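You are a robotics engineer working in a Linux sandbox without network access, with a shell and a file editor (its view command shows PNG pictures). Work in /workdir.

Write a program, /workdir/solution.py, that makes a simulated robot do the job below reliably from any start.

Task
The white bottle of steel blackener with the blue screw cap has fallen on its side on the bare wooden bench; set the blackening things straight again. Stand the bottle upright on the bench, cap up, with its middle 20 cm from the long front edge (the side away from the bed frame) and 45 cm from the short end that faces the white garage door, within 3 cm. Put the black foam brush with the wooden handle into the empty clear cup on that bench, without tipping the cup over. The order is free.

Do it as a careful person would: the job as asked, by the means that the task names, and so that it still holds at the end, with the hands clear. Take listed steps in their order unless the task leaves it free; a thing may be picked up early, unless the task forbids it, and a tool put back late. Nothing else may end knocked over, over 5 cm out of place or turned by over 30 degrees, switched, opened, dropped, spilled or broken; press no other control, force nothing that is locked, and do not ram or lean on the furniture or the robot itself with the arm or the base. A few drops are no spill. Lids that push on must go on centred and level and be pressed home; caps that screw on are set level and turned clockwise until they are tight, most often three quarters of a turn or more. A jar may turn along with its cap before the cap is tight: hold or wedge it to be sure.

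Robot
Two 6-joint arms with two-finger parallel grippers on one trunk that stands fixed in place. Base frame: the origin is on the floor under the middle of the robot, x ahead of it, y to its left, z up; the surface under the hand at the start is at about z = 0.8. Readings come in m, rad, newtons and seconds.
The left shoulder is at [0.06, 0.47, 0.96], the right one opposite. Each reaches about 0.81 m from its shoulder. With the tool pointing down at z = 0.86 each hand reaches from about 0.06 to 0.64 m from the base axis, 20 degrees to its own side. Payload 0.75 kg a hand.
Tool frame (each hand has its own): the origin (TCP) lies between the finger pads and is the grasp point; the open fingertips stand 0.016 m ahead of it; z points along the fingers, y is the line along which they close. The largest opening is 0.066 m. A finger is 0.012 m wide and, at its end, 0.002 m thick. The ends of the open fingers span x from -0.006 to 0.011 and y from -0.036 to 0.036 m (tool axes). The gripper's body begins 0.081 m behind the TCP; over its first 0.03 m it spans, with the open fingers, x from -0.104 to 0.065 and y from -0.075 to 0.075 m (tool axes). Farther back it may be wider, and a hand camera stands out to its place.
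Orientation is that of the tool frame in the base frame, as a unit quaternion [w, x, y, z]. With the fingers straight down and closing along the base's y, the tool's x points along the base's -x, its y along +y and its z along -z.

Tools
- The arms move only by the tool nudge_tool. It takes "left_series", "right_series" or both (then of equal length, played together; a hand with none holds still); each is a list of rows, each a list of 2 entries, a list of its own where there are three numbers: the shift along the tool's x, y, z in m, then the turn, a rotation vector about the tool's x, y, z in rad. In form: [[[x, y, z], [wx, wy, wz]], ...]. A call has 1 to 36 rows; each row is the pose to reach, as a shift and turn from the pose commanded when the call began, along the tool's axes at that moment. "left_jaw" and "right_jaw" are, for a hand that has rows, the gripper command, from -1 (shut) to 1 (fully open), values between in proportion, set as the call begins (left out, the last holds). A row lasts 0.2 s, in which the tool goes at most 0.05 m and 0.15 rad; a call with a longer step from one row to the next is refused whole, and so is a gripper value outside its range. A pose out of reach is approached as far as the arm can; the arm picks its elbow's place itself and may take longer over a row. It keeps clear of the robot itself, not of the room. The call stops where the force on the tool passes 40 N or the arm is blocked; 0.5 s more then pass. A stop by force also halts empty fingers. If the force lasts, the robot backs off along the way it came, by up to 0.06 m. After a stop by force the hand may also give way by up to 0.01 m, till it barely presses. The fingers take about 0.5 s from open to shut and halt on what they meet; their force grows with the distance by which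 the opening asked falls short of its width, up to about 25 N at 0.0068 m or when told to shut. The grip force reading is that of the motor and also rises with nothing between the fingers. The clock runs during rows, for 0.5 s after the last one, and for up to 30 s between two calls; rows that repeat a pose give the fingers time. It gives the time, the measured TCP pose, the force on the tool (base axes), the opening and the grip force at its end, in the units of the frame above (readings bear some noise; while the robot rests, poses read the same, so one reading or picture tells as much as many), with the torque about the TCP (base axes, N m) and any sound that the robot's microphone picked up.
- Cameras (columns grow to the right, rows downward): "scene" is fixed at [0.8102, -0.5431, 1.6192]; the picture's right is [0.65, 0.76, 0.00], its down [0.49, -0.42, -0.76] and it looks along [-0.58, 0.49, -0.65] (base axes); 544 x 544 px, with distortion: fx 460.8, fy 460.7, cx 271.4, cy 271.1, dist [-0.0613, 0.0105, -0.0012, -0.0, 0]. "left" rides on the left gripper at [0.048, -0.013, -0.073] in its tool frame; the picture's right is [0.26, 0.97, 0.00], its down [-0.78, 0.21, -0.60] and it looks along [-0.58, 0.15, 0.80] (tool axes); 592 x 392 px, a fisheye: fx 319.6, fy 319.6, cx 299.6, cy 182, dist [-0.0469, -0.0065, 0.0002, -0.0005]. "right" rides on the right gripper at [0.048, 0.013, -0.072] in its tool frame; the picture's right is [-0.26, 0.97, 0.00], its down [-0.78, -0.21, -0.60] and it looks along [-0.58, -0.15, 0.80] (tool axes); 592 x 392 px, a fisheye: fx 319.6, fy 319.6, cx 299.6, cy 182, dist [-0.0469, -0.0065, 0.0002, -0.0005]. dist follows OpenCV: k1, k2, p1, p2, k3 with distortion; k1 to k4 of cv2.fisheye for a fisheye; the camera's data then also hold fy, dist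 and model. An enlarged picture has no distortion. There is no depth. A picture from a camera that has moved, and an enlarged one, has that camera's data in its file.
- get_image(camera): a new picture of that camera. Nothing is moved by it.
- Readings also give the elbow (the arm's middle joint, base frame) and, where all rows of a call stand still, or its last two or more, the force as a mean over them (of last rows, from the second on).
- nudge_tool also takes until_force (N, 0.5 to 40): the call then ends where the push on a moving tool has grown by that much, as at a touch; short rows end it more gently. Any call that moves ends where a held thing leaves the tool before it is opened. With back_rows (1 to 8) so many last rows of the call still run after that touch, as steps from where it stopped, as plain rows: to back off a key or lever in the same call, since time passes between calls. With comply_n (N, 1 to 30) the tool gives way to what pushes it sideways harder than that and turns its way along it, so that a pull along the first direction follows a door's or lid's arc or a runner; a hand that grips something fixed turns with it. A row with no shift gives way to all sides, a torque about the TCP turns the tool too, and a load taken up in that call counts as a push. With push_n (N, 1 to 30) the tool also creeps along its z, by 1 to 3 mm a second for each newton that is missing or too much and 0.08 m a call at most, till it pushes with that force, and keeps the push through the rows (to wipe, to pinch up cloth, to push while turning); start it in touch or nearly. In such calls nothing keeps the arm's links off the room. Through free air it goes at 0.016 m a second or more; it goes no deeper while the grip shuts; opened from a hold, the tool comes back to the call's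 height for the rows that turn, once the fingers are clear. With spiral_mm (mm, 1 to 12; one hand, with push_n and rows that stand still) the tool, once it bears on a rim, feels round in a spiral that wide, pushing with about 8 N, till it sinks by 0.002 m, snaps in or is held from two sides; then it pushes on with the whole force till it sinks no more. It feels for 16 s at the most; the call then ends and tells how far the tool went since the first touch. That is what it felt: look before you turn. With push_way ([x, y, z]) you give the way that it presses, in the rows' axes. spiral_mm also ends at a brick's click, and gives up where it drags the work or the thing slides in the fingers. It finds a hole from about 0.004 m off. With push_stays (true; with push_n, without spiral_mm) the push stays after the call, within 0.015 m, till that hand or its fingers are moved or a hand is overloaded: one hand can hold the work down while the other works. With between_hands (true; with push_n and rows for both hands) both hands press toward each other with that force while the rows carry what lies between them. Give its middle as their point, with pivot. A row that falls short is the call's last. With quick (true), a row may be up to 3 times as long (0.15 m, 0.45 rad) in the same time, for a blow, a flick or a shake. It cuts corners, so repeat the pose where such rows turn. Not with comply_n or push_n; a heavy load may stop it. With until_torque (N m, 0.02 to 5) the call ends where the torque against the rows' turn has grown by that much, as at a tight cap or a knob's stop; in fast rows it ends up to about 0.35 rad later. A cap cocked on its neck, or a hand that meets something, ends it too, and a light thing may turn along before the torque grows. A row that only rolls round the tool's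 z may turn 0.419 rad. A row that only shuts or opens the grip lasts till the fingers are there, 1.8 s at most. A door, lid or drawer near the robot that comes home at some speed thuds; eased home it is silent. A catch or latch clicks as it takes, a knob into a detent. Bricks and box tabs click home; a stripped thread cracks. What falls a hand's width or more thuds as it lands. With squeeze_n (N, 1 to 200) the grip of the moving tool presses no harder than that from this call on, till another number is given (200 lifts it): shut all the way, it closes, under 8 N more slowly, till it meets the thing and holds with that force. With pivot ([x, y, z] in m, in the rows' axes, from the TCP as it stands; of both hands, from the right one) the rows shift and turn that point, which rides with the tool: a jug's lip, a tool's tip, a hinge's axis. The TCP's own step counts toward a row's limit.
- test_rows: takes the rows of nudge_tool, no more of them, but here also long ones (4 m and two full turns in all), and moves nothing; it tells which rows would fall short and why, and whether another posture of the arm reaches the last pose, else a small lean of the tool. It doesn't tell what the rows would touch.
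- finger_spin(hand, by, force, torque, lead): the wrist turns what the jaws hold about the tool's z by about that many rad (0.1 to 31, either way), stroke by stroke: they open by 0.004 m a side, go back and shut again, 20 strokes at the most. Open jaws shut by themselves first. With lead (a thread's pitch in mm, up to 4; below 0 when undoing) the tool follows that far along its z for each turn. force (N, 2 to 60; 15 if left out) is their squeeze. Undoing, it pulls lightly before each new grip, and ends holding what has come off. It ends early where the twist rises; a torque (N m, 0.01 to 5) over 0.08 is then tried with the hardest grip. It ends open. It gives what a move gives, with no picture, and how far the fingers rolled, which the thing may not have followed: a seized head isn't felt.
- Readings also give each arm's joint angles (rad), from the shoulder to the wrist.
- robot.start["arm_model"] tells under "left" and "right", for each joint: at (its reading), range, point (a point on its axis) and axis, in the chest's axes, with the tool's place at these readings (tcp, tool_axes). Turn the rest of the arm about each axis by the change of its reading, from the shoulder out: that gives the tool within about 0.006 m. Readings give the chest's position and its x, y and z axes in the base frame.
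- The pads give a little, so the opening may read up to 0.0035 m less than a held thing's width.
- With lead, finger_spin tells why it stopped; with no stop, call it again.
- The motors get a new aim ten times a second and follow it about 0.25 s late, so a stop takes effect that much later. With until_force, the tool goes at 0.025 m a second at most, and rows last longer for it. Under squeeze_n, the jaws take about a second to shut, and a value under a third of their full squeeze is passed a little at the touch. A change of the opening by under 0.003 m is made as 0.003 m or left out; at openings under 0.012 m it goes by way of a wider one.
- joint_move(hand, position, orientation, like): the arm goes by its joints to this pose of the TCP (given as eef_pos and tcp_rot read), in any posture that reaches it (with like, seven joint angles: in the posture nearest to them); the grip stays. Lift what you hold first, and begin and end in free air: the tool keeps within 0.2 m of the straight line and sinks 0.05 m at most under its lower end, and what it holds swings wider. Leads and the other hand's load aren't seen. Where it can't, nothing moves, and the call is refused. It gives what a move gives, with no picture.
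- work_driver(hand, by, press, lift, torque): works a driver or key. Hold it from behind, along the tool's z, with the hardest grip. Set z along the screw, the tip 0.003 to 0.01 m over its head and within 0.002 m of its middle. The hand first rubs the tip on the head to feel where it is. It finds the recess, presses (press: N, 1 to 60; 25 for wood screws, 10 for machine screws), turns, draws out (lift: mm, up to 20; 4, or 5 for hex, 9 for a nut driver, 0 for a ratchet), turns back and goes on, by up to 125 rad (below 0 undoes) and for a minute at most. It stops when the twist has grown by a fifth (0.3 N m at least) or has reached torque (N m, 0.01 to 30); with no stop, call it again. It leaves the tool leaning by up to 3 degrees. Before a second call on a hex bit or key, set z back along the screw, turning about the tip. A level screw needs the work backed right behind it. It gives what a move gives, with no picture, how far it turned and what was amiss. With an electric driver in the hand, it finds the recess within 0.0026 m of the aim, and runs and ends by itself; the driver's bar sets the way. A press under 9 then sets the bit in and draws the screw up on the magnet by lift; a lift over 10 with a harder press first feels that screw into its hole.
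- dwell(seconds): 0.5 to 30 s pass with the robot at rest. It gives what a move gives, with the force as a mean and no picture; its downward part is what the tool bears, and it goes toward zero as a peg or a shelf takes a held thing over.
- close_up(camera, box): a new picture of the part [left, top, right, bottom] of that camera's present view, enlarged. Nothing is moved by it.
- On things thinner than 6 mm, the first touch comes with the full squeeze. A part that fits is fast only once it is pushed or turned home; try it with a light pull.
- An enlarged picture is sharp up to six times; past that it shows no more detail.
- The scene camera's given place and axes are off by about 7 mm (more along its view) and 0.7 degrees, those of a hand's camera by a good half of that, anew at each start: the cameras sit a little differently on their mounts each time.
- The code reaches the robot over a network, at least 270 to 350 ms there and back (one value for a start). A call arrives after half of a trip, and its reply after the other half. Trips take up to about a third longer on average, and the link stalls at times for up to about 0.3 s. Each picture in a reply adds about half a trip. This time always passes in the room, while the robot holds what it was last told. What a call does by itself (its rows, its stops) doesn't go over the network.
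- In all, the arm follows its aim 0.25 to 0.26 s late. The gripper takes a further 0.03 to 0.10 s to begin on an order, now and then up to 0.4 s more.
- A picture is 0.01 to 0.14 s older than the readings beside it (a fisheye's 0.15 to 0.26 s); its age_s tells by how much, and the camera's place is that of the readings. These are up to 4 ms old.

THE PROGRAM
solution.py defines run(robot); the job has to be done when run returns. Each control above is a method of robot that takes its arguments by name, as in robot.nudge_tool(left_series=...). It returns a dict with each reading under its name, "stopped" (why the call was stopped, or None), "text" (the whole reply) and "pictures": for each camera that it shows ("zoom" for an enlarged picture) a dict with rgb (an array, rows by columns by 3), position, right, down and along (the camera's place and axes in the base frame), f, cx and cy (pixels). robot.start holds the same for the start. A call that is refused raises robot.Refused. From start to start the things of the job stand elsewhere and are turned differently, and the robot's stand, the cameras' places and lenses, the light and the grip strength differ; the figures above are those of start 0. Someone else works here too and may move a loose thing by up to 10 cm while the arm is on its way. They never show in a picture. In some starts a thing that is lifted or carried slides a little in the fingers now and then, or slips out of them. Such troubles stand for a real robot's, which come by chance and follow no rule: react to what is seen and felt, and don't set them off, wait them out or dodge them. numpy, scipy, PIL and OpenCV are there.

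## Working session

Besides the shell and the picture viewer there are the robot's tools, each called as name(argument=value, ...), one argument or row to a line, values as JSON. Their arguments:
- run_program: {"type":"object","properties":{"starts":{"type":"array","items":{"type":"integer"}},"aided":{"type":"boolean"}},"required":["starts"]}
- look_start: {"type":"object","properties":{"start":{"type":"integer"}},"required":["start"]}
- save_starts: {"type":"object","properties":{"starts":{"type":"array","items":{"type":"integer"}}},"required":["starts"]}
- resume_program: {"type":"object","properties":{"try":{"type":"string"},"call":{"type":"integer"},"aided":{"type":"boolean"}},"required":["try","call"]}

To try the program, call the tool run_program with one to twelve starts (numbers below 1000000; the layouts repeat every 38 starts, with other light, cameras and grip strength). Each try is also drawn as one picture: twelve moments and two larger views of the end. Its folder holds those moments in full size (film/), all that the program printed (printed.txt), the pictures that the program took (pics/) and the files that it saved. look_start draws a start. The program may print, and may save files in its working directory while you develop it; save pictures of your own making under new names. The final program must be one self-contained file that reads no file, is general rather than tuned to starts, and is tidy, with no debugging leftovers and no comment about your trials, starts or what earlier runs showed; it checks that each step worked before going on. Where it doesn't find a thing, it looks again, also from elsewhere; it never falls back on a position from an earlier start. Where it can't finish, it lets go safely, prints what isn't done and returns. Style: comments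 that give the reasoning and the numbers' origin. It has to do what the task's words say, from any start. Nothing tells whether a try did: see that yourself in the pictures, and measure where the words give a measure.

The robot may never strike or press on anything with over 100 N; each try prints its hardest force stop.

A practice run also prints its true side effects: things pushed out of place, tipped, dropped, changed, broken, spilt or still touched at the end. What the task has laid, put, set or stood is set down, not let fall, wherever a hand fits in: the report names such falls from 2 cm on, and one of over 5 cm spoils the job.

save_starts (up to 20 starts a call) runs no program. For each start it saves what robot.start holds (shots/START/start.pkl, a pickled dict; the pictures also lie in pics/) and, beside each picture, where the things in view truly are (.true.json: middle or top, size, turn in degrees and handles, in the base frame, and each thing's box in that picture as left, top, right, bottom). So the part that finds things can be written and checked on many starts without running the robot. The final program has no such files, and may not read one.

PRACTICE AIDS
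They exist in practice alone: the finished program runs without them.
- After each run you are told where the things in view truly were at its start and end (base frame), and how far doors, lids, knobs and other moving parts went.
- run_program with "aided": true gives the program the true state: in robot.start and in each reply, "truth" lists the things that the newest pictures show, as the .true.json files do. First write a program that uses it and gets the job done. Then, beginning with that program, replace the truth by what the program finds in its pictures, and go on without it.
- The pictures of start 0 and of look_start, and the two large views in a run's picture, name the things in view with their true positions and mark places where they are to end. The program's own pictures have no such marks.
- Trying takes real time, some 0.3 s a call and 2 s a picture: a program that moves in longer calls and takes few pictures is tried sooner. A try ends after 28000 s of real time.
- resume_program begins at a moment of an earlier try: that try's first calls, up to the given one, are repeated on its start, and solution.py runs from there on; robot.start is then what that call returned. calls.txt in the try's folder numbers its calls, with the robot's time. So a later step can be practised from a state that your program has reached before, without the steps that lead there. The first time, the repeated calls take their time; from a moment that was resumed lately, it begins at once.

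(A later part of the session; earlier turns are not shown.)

```bash
cd /workdir && cat solution.py | sed -n 1,330p
```

```text
"""Stand the blackener bottle on its place on the bench, and put the foam brush into the cup.

1. Both hands look round. The wood's grain ties all pictures to one frame and calibrates the arms.
2. The bench's edges give the bottle's place. The bottle, brush and cup are found by fitting their
   outlines; whatever else stands on the bench goes into a map that the arms keep clear of.
3. Each thing is taken by its upper end, turned upright, trued up by sight and set down.
4. Each is then looked for afresh, and handled again until it is seen where it belongs.
   That also covers a thing that slips from the fingers or that someone moves.

Lengths are in m and angles in rad unless said otherwise.
"""
import copy
import itertools
from collections import namedtuple

import cv2
import numpy as np
from scipy import ndimage
from scipy.optimize import least_squares
from scipy.spatial import cKDTree
from scipy.spatial.transform import Rotation

BENCH_Z = 0.8                      # height of the bench top (task text)
BENCH_LENGTH, BENCH_DEPTH = 1.32, 0.80           # measured in the pictures
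UP = np.array([0.0, 0.0, 1.0])


# ----------------------------------------------------------------- geometry

def unit(v):
    v = np.asarray(v, float)
    return v / (np.linalg.norm(v, axis=-1, keepdims=True) + 1e-12)


def turn(vector):
    """Rotation matrix of a rotation vector."""
    return Rotation.from_rotvec(vector).as_matrix()


def turn_vector(R):
    return Rotation.from_matrix(np.array(R)).as_rotvec()


def heading(angle):
    """Level unit vector at this angle from the base's x axis."""
    return np.stack([np.cos(angle), np.sin(angle), np.zeros(np.shape(angle))], -1)


def frame(z, x):
    """Axes with the given z, and with x as near to the given one as that allows."""
    z = unit(z)
    x = unit(np.asarray(x, float) - z * np.dot(x, z))
    return np.array([x, np.cross(z, x), z]).T


def angle_between(a, b):
    return float(np.arccos(np.clip(np.dot(unit(a), unit(b)), -1, 1)))


def about(axis, angles):
    """Stack of rotations about y (axis 1) or z (axis 2)."""
    i, j = (2, 0) if axis == 1 else (0, 1)
    R = np.zeros(np.shape(angles) + (3, 3))
    R[..., axis, axis] = 1
    R[..., i, i] = R[..., j, j] = np.cos(angles)
    R[..., j, i] = np.sin(angles)
    R[..., i, j] = -R[..., j, i]
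    return R


def all_round(step):
    """Angles round the circle, `step` degrees apart."""
    return np.radians(np.arange(0, 360, step))


def combinations(*choices):
    """Every combination of the choices, as one flat array for each."""
    return [grid.ravel() for grid in np.meshgrid(*choices)]


def ramp(x, zero, one):
    return np.clip((x - zero) / (one - zero), 0, 1)


class Pose:
    """A place p and axes R, or a stack of them.

    a @ b chains two poses, and pose(points) maps a point or a list of points out of its frame.
    """

    def __init__(self, p, R=np.eye(3)):
        p, R = np.asarray(p, float), np.asarray(R, float)
        stack = np.broadcast_shapes(p.shape[:-1], R.shape[:-2])
        self.p, self.R = np.broadcast_to(p, stack + (3,)), np.broadcast_to(R, stack + (3, 3))

    def __getitem__(self, index):
        index = index if isinstance(index, tuple) else (index,)
        return Pose(self.p[index + np.s_[:,]], self.R[index + np.s_[:, :]])

    def __matmul__(self, other):
        return Pose(self.p + (self.R @ other.p[..., None])[..., 0], self.R @ other.R)

    def __call__(self, points):
        turned = np.asarray(points, float) @ np.swapaxes(self.R, -1, -2)
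        return turned + (self.p if np.ndim(points) == 1 else self.p[..., None, :])

    def inverse(self):
        return Pose((0, 0, 0), np.swapaxes(self.R, -1, -2)) @ Pose(-self.p)

    def shifted(self, shift):
        return Pose(self.p + shift, self.R)

    def nudged(self, six):
        """Shifted by six[:3] and turned on the spot by six[3:], both in the outer frame."""
        return Pose(self.p + six[..., :3], turn(six[..., 3:]) @ self.R)

    def minus(self, other):
        """The six numbers that nudge `other` onto this pose."""
        return np.concatenate([self.p - other.p, turn_vector(self.R @ np.swapaxes(other.R, -1, -2))], -1)


class View:
    """A picture with its lens and its camera's pose; `given` stays as the robot stated it."""

    def __init__(self, picture):
        self.rgb = np.ascontiguousarray(picture["rgb"][..., :3])
        self.maps = {}                 # colour maps, made when first needed
        self.hidden = None             # pixels that the robot's own fingers cover
        self.spread = None             # m; how well the wood's grain has fixed the camera's place
        u, _, vt = np.linalg.svd(np.array([picture["right"], picture["down"], picture["along"]], float).T)
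        self.pose = self.given = Pose(picture["position"], u @ vt)
        self.f = np.array([picture["f"], picture.get("fy", picture["f"])], float)
        self.c = np.array([picture["cx"], picture["cy"]], float)
        self.fisheye = picture.get("model") == "fisheye"
        self.k = np.zeros(5)
        dist = picture.get("dist")
        if dist is not None:
            self.k[:len(dist)] = dist

    def placed(self, pose):
        view = copy.copy(self)
        view.pose = pose
        return view

    def project(self, points):
        """Pixels of points; those out of the lens's sight land far outside the picture."""
        x, y, z = np.moveaxis((np.asarray(points, float) - self.pose.p) @ self.pose.R, -1, 0)
        k = self.k
        if self.fisheye:
            r = np.hypot(x, y) + 1e-12
            t = np.arctan2(r, z)
            t2 = np.minimum(t, 1.35) ** 2          # the polynomial folds back beyond the picture's corners
            s = t * (1 + t2 * (k[0] + t2 * (k[1] + t2 * (k[2] + t2 * k[3])))) / r
            a, b = s * x, s * y
        else:
            z = np.maximum(z, 1e-3)
            a, b = x / z, y / z
            r2 = np.minimum(a * a + b * b, 2.0)
            s = 1 + r2 * (k[0] + r2 * (k[1] + r2 * k[4]))
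            a, b = (a * s + 2 * k[2] * a * b + k[3] * (r2 + 2 * a * a),
                    b * s + k[2] * (r2 + 2 * b * b) + 2 * k[3] * a * b)
        return np.clip(np.stack([a, b], -1) * self.f + self.c, -1e4, 1e4)

    def lens_rays(self, pixels):
        """Unit rays of pixels in the camera's own axes."""
        a, b = np.moveaxis((np.asarray(pixels, float) - self.c) / self.f, -1, 0)
        k = self.k
        if self.fisheye:
            r = t = np.hypot(a, b) + 1e-12
            for _ in range(10):
                t2 = np.minimum(t, 1.35) ** 2
                t = r / (1 + t2 * (k[0] + t2 * (k[1] + t2 * (k[2] + t2 * k[3]))))
            return np.stack([np.sin(t) * a / r, np.sin(t) * b / r, np.cos(t)], -1)
        x, y = a, b
        for _ in range(8):
            r2 = x * x + y * y
            s = 1 + r2 * (k[0] + r2 * (k[1] + r2 * k[4]))
            x, y = ((a - 2 * k[2] * x * y - k[3] * (r2 + 2 * x * x)) / s,
                    (b - k[2] * (r2 + 2 * y * y) - 2 * k[3] * x * y) / s)
        return unit(np.stack([x, y, np.ones_like(x)], -1))

    def contains(self, pixels, margin=0):
        h, w = self.rgb.shape[:2]
        u, v = np.moveaxis(np.asarray(pixels), -1, 0)
        return (u >= margin) & (u <= w - 1 - margin) & (v >= margin) & (v <= h - 1 - margin)

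    def pixels(self):
        return np.stack(np.meshgrid(*map(np.arange, self.rgb.shape[1::-1])), -1)

    def open_pixels(self):
        return np.ones(self.rgb.shape[:2], bool) if self.hidden is None else ~self.hidden

    def shows(self, pixels):
        """Whether pixels lie in the picture and beside the fingers."""
        inside = self.contains(pixels, 1)
        if self.hidden is None:
            return inside
        u, v = np.moveaxis(np.round(pixels).astype(int), -1, 0) * inside
        return inside & ~self.hidden[v, u]


def hit_level(pose, lens_rays, z=BENCH_Z):
    """Where a camera's rays meet the level plane at height z."""
    d = lens_rays @ pose.R.T
    return pose.p + d * ((z - pose.p[2]) / np.minimum(d[..., 2], -1e-3))[..., None]


def sample(image, pixels, border=cv2.BORDER_CONSTANT):
    """Bilinear values of an image at any array of pixels."""
    pixels = np.asarray(pixels, np.float32)
    flat = pixels.reshape(-1, 2)
    rows = -(-len(flat) // 1024)
    padded = np.resize(flat, (rows * 1024, 2)).reshape(rows, 1024, 2)      # remap wants a 2-D layout
    out = cv2.remap(image, padded, None, cv2.INTER_LINEAR, borderMode=border)
    return out.reshape((-1,) + image.shape[2:])[:len(flat)].reshape(pixels.shape[:-1] + image.shape[2:])


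def blur(image, sigma):
    return cv2.GaussianBlur(image, (0, 0), sigma)


def disc(radius):
    return cv2.getStructuringElement(cv2.MORPH_ELLIPSE, (2 * radius + 1, 2 * radius + 1))


def shrink(mask, radius):
    return cv2.erode(mask.astype(np.uint8), disc(radius)) > 0


def grow(mask, radius):
    return cv2.dilate(mask.astype(np.uint8), disc(radius)) > 0


# ------------------------------------------- placing cameras by the wood's grain
#
# The hands' cameras point 2 to 6 degrees from where they are read, which is 1 to 3 cm on the
# bench. The grain and knots of the top lie in one known plane, so matching them between
# pictures gives each camera's real pose in one common frame.

CELL = 0.0015                      # m per cell of the view from above; knots are 4 to 15 mm
ORIGIN = np.array([0.15, -0.75])   # the view covers all that the arms can reach ahead of the stand
CELLS = (600, 1132)
PATCH = 44                         # cells; holds several grain lines yet bears a few degrees of turn


def cell_to_point(cells, z=BENCH_Z):
    xy = ORIGIN + np.asarray(cells, float) * CELL
    return np.concatenate([xy, np.full(xy.shape[:-1] + (1,), z)], -1)


def from_above(view, image, z=BENCH_Z):
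    """`image`, taken in `view`, laid on the level plane z; and the m per pixel there (inf outside)."""
    coarse = np.stack(np.meshgrid(*[np.arange(1.5, n, 4) for n in CELLS], indexing="ij"), -1)
    points = cell_to_point(coarse, z)
    pixels = view.project(points).astype(np.float32)
    distance = np.linalg.norm(points - view.pose.p, axis=-1)
    footprint = distance ** 2 / (view.f[0] * max(view.pose.p[2] - z, 1e-3))
    pixels = cv2.resize(pixels, CELLS[::-1])
    footprint = cv2.resize(footprint.astype(np.float32), CELLS[::-1])
    footprint[~view.contains(pixels, 2)] = np.inf
    return cv2.remap(image, pixels, None, cv2.INTER_LINEAR), footprint


class Grain:
    """Fine texture of the bright, edge-free parts of the bench, seen from above."""

    def __init__(self, texture, weight):
        self.texture, self.weight = texture, weight
        self.known = (weight > 0).astype(np.float32)

    @classmethod
    def of(cls, view):
        # Blue counts most: on pale wood it is the last channel to saturate.
        light = view.rgb.astype(np.float32) @ np.float32([0.15, 0.3, 0.55])
        near = (view.pose.p[2] - BENCH_Z) * 1.3 / view.f[0]
        light = blur(light, float(np.clip(0.4 * CELL / near, 0.3, 2.0)))
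        top, footprint = from_above(view, light)
        seen = footprint < 0.006
        if seen.sum() < 500:
            return cls(np.zeros(CELLS, np.float32), np.zeros(CELLS, np.float32))
        log = np.log(top + 5)
        knotless = cv2.morphologyEx(log, cv2.MORPH_CLOSE, disc(4))
        edge = cv2.morphologyEx(knotless, cv2.MORPH_GRADIENT, disc(2)) > 0.16
        bright = knotless > np.percentile(log[seen], 85) - 0.6
        known = shrink(seen & bright & ~edge & (top < 251), 2).astype(np.float32)
        if known.sum() < 500:
            return cls(np.zeros(CELLS, np.float32), np.zeros(CELLS, np.float32))

        def mean(sigma):
            return blur(log * known, sigma) / (blur(known, sigma) + 1e-4)

        detail = mean(1.0) - mean(4.0)
        typical = np.median(np.abs(detail[known > 0])) + 1e-4
        return cls(np.tanh(detail / (7 * typical)) * known, known / np.maximum(footprint, CELL) ** 2)

    @classmethod
    def merged(cls, grains):
        weight = sum(g.weight for g in grains)
        return cls(sum(g.texture * g.weight for g in grains) / (weight + 1e-9), weight)


def likeness_maps(grain, reference, reach):
    """Centres of patches of `grain`, and their correlation with `reference` for shifts within `reach` cells."""
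    half, centres, maps = PATCH // 2, [], []
    texture = np.pad(reference.texture, reach)
    known = np.pad(reference.known, reach)
    filled = cv2.blur(grain.known, (PATCH, PATCH))
    stride = half if grain.known.sum() > 25 * PATCH ** 2 else half * 2 // 3
    for i in range(half, CELLS[0] - half, stride):
        for j in range(half, CELLS[1] - half, stride):
            if filled[i, j] < 0.45:
                continue
            own = np.s_[i - half:i + half, j - half:j + half]
            wide = np.s_[i - half:i + half + 2 * reach, j - half:j + half + 2 * reach]
            if known[wide].mean() < 0.15:
                continue
            t, m = grain.texture[own], grain.known[own]

            def corr(a, b):
                return np.maximum(cv2.matchTemplate(a, b, cv2.TM_CCORR), 0)

            # The constant keeps small or blank overlaps from scoring by chance.
            power = np.sqrt(corr(known[wide], t * t) * corr(texture[wide] ** 2, m)) + 6.0
            maps.append(cv2.matchTemplate(texture[wide], t, cv2.TM_CCORR) / power)
            centres.append(np.array(ndimage.center_of_mass(t * t + 1e-6 * m)) + (i - half, j - half))
    return np.array(centres).reshape(-1, 2), np.array(maps, np.float32)


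def peak_of(likeness, around=None, within=None):
    """Best shift of a likeness map to a fraction of a cell, and the root of its sharpness; or None."""
```

```bash
cd /workdir && ls runs/038_start8003 runs/038_start8003/film; cat runs/038_start8003/printed.txt; echo ----; cat runs/038_start8005/printed.txt
```

```text
runs/038_start8003:
calls.txt
film
film.png
pics
printed.txt
solution.py

runs/038_start8003/film:
00_0s.png
01_23s.png
02_75s.png
03_94s.png
04_115s.png
05_148s.png
06_186s.png
07_226s.png
08_272s.png
09_323s.png
10_403s.png
11_461s.png
Setback: the robot stopped: stopped in row 7 (left hand): the held thing left the tool; the commanded pose is now the measured one
Setback: the robot stopped: stopped in row 15 (left hand): the held thing left the tool; the commanded pose is now the measured one
Setback: the robot stopped: stopped in row 6 (right hand): the held thing left the tool; the commanded pose is now the measured one
Done: the bottle stands on its place and the brush is in the cup.
----
Setback: the brush has been moved
Setback: the robot stopped: stopped in row 18 (right hand): the held thing left the tool; the commanded pose is now the measured one
Done: the bottle stands on its place and the brush is in the cup.
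```

run_program(
  starts=[8012,8013,8014,8015,8016,8017,8018,8019,8020],
  aided=false,
)

```text
start 8012: the program ran to its end; ended at 335 s after 130 calls; force stops 0; side effects: none; picture: runs/040_start8012/film.png
truly, at the start (base frame, m): blackener bottle middle [0.523, 0.117, 0.835], turned 1.0 degrees; bare bench top top [0.705, 0.035, 0.8], turned -90.0 degrees; foam brush middle [0.372, -0.23, 0.808], turned 53.0 degrees; mixing cup middle [0.637, -0.098, 0.862], turned 102.0 degrees
truly, at the end (base frame, m): blackener bottle middle [0.503, 0.25, 0.884], turned -107.0 degrees; bare bench top top [0.705, 0.035, 0.8], turned -90.0 degrees; foam brush middle [0.647, -0.072, 0.888], turned -108.0 degrees; mixing cup middle [0.637, -0.099, 0.862], turned 102.0 degrees; bottle cap middle [0.503, 0.25, 0.963], turned -107.0 degrees
Done: the bottle stands on its place and the brush is in the cup.

start 8013: the program ran to its end; ended at 364 s after 156 calls; force stops 0; side effects: none; picture: runs/040_start8013/film.png
truly, at the start (base frame, m): blackener bottle middle [0.473, 0.167, 0.835], turned 1.0 degrees; bare bench top top [0.655, 0.085, 0.8], turned -90.0 degrees; foam brush middle [0.325, -0.129, 0.808], turned 117.0 degrees; mixing cup middle [0.462, -0.238, 0.862], turned -82.0 degrees; steel centre leg middle [0.465, 0.005, 0.9], turned -90.0 degrees; levelling foot middle [0.64, 0.08, 1.017], turned -90.0 degrees; hammer-in insert middle [0.64, 0.08, 0.991], turned -90.0 degrees; bottle cap middle [0.473, 0.246, 0.835], turned 1.0 degrees
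truly, at the end (base frame, m): blackener bottle middle [0.454, 0.297, 0.884], turned -91.0 degrees; bare bench top top [0.655, 0.085, 0.8], turned -90.0 degrees; foam brush middle [0.485, -0.252, 0.887], turned 149.0 degrees; mixing cup middle [0.462, -0.238, 0.862], turned -83.0 degrees; bottle cap middle [0.454, 0.297, 0.963], turned -91.0 degrees; hammer-in insert middle [0.58, -0.45, 0.819], turned -83.0 degrees; hammer-in insert middle [0.57, -0.37, 0.819], turned -102.0 degrees
Done: the bottle stands on its place and the brush is in the cup.

start 8014: the program ran to its end; ended at 424 s after 195 calls; force stops 0; side effects: none; picture: runs/040_start8014/film.png
truly, at the start (base frame, m): blackener bottle middle [0.523, 0.167, 0.835], turned 1.0 degrees; bare bench top top [0.705, 0.085, 0.8], turned -90.0 degrees; foam brush middle [0.353, -0.141, 0.808], turned 120.0 degrees; mixing cup middle [0.501, -0.195, 0.862], turned -98.0 degrees; bottle cap middle [0.523, 0.246, 0.835], turned 1.0 degrees
truly, at the end (base frame, m): blackener bottle middle [0.51, 0.301, 0.884], turned -89.0 degrees; bare bench top top [0.705, 0.085, 0.8], turned -90.0 degrees; foam brush middle [0.525, -0.21, 0.888], turned 150.0 degrees; mixing cup middle [0.501, -0.195, 0.862], turned -98.0 degrees; bottle cap middle [0.51, 0.301, 0.963], turned -89.0 degrees
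Setback: the robot stopped: stopped in row 22 (left hand): the held thing left the tool; the commanded pose is now the measured one
Setback: the robot stopped: stopped in row 8 (left hand): the held thing left the tool; the commanded pose is now the measured one
Done: the bottle stands on its place and the brush is in the cup.

start 8015: the program ran to its end; ended at 401 s after 185 calls; force stops 0; side effects: none; picture: runs/040_start8015/film.png
truly, at the start (base frame, m): blackener bottle middle [0.423, 0.167, 0.835], turned 1.0 degrees; bare bench top top [0.605, 0.085, 0.8], turned -90.0 degrees; foam brush middle [0.308, -0.152, 0.808], turned -106.0 degrees; mixing cup middle [0.537, -0.041, 0.862], turned -100.0 degrees; levelling foot middle [0.59, 0.08, 1.017], turned -90.0 degrees; steel centre leg middle [0.415, 0.005, 0.9], turned -90.0 degrees; hammer-in insert middle [0.59, 0.08, 0.991], turned -90.0 degrees; hammer-in insert middle [0.53, -0.45, 0.819], turned -83.0 degrees; hammer-in insert middle [0.52, -0.37, 0.819], turned -102.0 degrees; bottle cap middle [0.423, 0.246, 0.835], turned 1.0 degrees; hammer-in insert middle [0.53, -0.29, 0.819], turned -70.0 degrees
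truly, at the end (base frame, m): blackener bottle middle [0.406, 0.298, 0.884], turned -77.0 degrees; bare bench top top [0.605, 0.085, 0.8], turned -90.0 degrees; foam brush middle [0.547, -0.015, 0.887], turned -117.0 degrees; mixing cup middle [0.537, -0.041, 0.862], turned -101.0 degrees; bottle cap middle [0.406, 0.298, 0.963], turned -77.0 degrees; hammer-in insert middle [0.53, -0.45, 0.819], turned -83.0 degrees; hammer-in insert middle [0.52, -0.37, 0.819], turned -102.0 degrees; blackened steel plate middle [0.54, 0.45, 0.805], turned -90.0 degrees; hammer-in insert middle [0.53, -0.29, 0.819], turned -70.0 degrees
truly, parts that move: degreaser spray trigger turns from 0 (shut) to 20 (open) degrees: -0 at the start, -0 to -0 on the way, -0 at the end
Setback: the brush has been moved
Done: the bottle stands on its place and the brush is in the cup.

start 8016: the program ran to its end; ended at 301 s after 127 calls; force stops 0; side effects: none; picture: runs/040_start8016/film.png
truly, at the start (base frame, m): blackener bottle middle [0.573, 0.217, 0.835], turned 1.0 degrees; foam brush middle [0.424, 0.072, 0.808], turned -116.0 degrees; mixing cup middle [0.501, -0.112, 0.862], turned 94.0 degrees
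truly, at the end (base frame, m): blackener bottle middle [0.559, 0.346, 0.884], turned -91.0 degrees; foam brush middle [0.476, -0.096, 0.886], turned -33.0 degrees; mixing cup middle [0.501, -0.112, 0.862], turned 94.0 degrees; bottle cap middle [0.559, 0.346, 0.963], turned -91.0 degrees
Done: the bottle stands on its place and the brush is in the cup.

start 8017: the program ran to its end; ended at 435 s after 188 calls; force stops 0; side effects: none; picture: runs/040_start8017/film.png
truly, at the start (base frame, m): blackener bottle middle [0.573, 0.167, 0.835], turned 1.0 degrees; bare bench top top [0.755, 0.085, 0.8], turned -90.0 degrees; foam brush middle [0.38, -0.161, 0.808], turned 95.0 degrees; mixing cup middle [0.569, -0.179, 0.862], turned -176.0 degrees
truly, at the end (base frame, m): blackener bottle middle [0.556, 0.293, 0.884], turned -99.0 degrees; bare bench top top [0.755, 0.085, 0.8], turned -90.0 degrees; foam brush middle [0.597, -0.18, 0.888], turned 177.0 degrees; mixing cup middle [0.569, -0.179, 0.862], turned -176.0 degrees; bottle cap middle [0.556, 0.293, 0.963], turned -99.0 degrees
Setback: the robot stopped: stopped in row 7 (left hand): the held thing left the tool; the commanded pose is now the measured one
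Setback: the robot stopped: stopped in row 11 (left hand): the held thing left the tool; the commanded pose is now the measured one
Done: the bottle stands on its place and the brush is in the cup.

start 8018: the program did not end by itself; ended at 228 s after 105 calls; force stops 0; side effects: none; picture: runs/040_start8018/film.png
truly, at the start (base frame, m): blackener bottle middle [0.473, 0.167, 0.835], turned 1.0 degrees; bare bench top top [0.655, 0.085, 0.8], turned -90.0 degrees; foam brush middle [0.331, -0.151, 0.808], turned 70.0 degrees; mixing cup middle [0.465, -0.217, 0.862], turned 89.0 degrees; bottle cap middle [0.473, 0.246, 0.835], turned 1.0 degrees; hammer-in insert middle [0.58, -0.45, 0.819], turned -83.0 degrees; hammer-in insert middle [0.57, -0.37, 0.819], turned -102.0 degrees
truly, at the end (base frame, m): blackener bottle middle [0.452, 0.301, 0.884], turned -95.0 degrees; bare bench top top [0.655, 0.085, 0.8], turned -90.0 degrees; foam brush middle [0.492, -0.22, 0.887], turned 170.0 degrees; mixing cup middle [0.465, -0.217, 0.862], turned 89.0 degrees; bottle cap middle [0.452, 0.301, 0.963], turned -95.0 degrees; levelling foot middle [0.64, 0.08, 1.017], turned -90.0 degrees; hammer-in insert middle [0.64, 0.08, 0.991], turned -90.0 degrees; steel centre leg middle [0.465, 0.005, 0.9], turned -90.0 degrees; hammer-in insert middle [0.58, -0.29, 0.819], turned -70.0 degrees; hammer-in insert middle [0.57, -0.37, 0.819], turned -102.0 degrees; steel sample plate middle [0.59, 0.26, 0.805], turned -90.0 degrees; 14 mm spanner middle [0.63, -0.19, 0.804], turned -5.0 degrees; hammer-in insert middle [0.655, -0.33, 0.819], turned -115.0 degrees; steel centre leg middle [0.64, 0.08, 0.9], turned -90.0 degrees; hammer-in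 insert middle [0.58, -0.45, 0.819], turned -83.0 degrees; blackened steel plate middle [0.59, 0.45, 0.805], turned -90.0 degrees

start 8019: the program ran to its end; ended at 305 s after 120 calls; force stops 0; side effects: none; picture: runs/040_start8019/film.png
truly, at the start (base frame, m): blackener bottle middle [0.473, 0.217, 0.835], turned 1.0 degrees; bare bench top top [0.655, 0.135, 0.8], turned -90.0 degrees; foam brush middle [0.353, 0.008, 0.808], turned -75.0 degrees; mixing cup middle [0.466, -0.094, 0.862], turned 90.0 degrees; levelling foot middle [0.64, 0.13, 1.017], turned -90.0 degrees; steel centre leg middle [0.465, 0.055, 0.9], turned -90.0 degrees; hammer-in insert middle [0.64, 0.13, 0.991], turned -90.0 degrees; bottle cap middle [0.473, 0.296, 0.835], turned 1.0 degrees; hammer-in insert middle [0.58, -0.4, 0.819], turned -83.0 degrees
truly, at the end (base frame, m): blackener bottle middle [0.457, 0.348, 0.884], turned -76.0 degrees; bare bench top top [0.655, 0.135, 0.8], turned -90.0 degrees; foam brush middle [0.438, -0.084, 0.887], turned -16.0 degrees; mixing cup middle [0.466, -0.094, 0.862], turned 90.0 degrees; bottle cap middle [0.457, 0.348, 0.963], turned -76.0 degrees
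Done: the bottle stands on its place and the brush is in the cup.

start 8020: the program ran to its end; ended at 284 s after 122 calls; force stops 0; side effects: none; picture: runs/040_start8020/film.png
truly, at the start (base frame, m): blackener bottle middle [0.523, 0.167, 0.835], turned 1.0 degrees; bare bench top top [0.705, 0.085, 0.8], turned -90.0 degrees; foam brush middle [0.356, -0.124, 0.808], turned -102.0 degrees; mixing cup middle [0.506, -0.162, 0.862], turned -167.0 degrees; bottle cap middle [0.523, 0.246, 0.835], turned 1.0 degrees
truly, at the end (base frame, m): blackener bottle middle [0.504, 0.304, 0.884], turned -108.0 degrees; bare bench top top [0.705, 0.085, 0.8], turned -90.0 degrees; foam brush middle [0.502, -0.135, 0.888], turned -78.0 degrees; mixing cup middle [0.506, -0.162, 0.862], turned -167.0 degrees; bottle cap middle [0.504, 0.304, 0.963], turned -108.0 degrees
Done: the bottle stands on its place and the brush is in the cup.
```

```bash
cd /workdir; ls -la runs/040_start8018 runs/040_start8018/film; echo; cat runs/040_start8018/printed.txt; echo ----; tail -25 runs/040_start8018/calls.txt | cut -c1-260; ls runs/040_start8018/pics | tail; echo; tail -30 runs/040_start8020/calls.txt | cut -c1-200; nproc; free -g
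```

```text
runs/040_start8018:
total 1180
drwxr-xr-x   4 agent agent    4096 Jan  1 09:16 .
drwxr-xr-x 147 agent agent    4096 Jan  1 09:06 ..
-rw-r--r--   1 agent agent    2167 Jan  1  1970 calls.txt
drwxr-xr-x   2 agent agent    4096 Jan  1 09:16 film
-rw-r--r--   1 agent agent 1086643 Jan  1  1970 film.png
drwxr-xr-x   2 agent agent    4096 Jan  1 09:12 pics
-rw-r--r--   1 agent agent       0 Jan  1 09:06 printed.txt
-rw-r--r--   1 agent agent   94403 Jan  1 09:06 solution.py

runs/040_start8018/film:
total 1996
drwxr-xr-x 2 agent agent   4096 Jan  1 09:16 .
drwxr-xr-x 4 agent agent   4096 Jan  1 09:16 ..
-rw-r--r-- 1 agent agent 174873 Jan  1  1970 00_0s.png
-rw-r--r-- 1 agent agent 165569 Jan  1  1970 01_12s.png
-rw-r--r-- 1 agent agent 166599 Jan  1  1970 02_53s.png
-rw-r--r-- 1 agent agent 166354 Jan  1  1970 03_67s.png
-rw-r--r-- 1 agent agent 165736 Jan  1  1970 04_80s.png
-rw-r--r-- 1 agent agent 165048 Jan  1  1970 05_96s.png
-rw-r--r-- 1 agent agent 164327 Jan  1  1970 06_115s.png
-rw-r--r-- 1 agent agent 165997 Jan  1  1970 07_143s.png
-rw-r--r-- 1 agent agent 168304 Jan  1  1970 08_161s.png
-rw-r--r-- 1 agent agent 167127 Jan  1  1970 09_180s.png
-rw-r--r-- 1 agent agent 166552 Jan  1  1970 10_207s.png
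-rw-r--r-- 1 agent agent 175630 Jan  1  1970 11_228s.png

----
81 177.6 s get_image
82 180.2 s nudge_tool
83 180.6 s close_up
84 181.1 s get_image
85 183.8 s nudge_tool
86 184.1 s close_up
87 184.7 s get_image
88 187.6 s nudge_tool
89 189.7 s nudge_tool
90 196.1 s nudge_tool
91 196.4 s close_up
92 197.0 s get_image
93 198.5 s close_up
94 201.9 s nudge_tool
95 204.7 s nudge_tool
96 207.5 s nudge_tool
97 209.5 s nudge_tool
98 211.5 s nudge_tool
99 213.8 s nudge_tool
100 216.5 s nudge_tool
101 216.9 s close_up
102 217.4 s get_image
103 218.7 s close_up
104 219.3 s get_image
105 228.1 s nudge_tool
113_zoom.json
113_zoom.png
122_zoom.json
122_zoom.png
123_left.json
123_left.png
124_zoom.json
124_zoom.png
126_right.json
126_right.png

93 198.9 s nudge_tool
94 200.3 s nudge_tool
95 200.6 s close_up
96 201.1 s get_image
97 203.0 s close_up
98 206.2 s nudge_tool
99 207.5 s nudge_tool
100 210.6 s nudge_tool
101 212.0 s nudge_tool
102 214.2 s nudge_tool
103 219.8 s nudge_tool
104 224.5 s nudge_tool
105 236.9 s nudge_tool
106 239.3 s nudge_tool
107 239.6 s close_up
108 240.1 s get_image
109 241.4 s get_image
110 251.3 s nudge_tool
111 253.5 s nudge_tool
112 253.8 s close_up
113 254.3 s get_image
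114 255.7 s get_image
115 257.2 s close_up
116 263.0 s nudge_tool
117 267.1 s nudge_tool
118 267.4 s close_up
119 267.8 s get_image
120 269.2 s get_image
121 278.6 s nudge_tool
122 283.4 s nudge_tool
2
               total        used        free      shared  buff/cache   available
Mem:               3           0           3           0           0           3
Swap:              0           0           0
```

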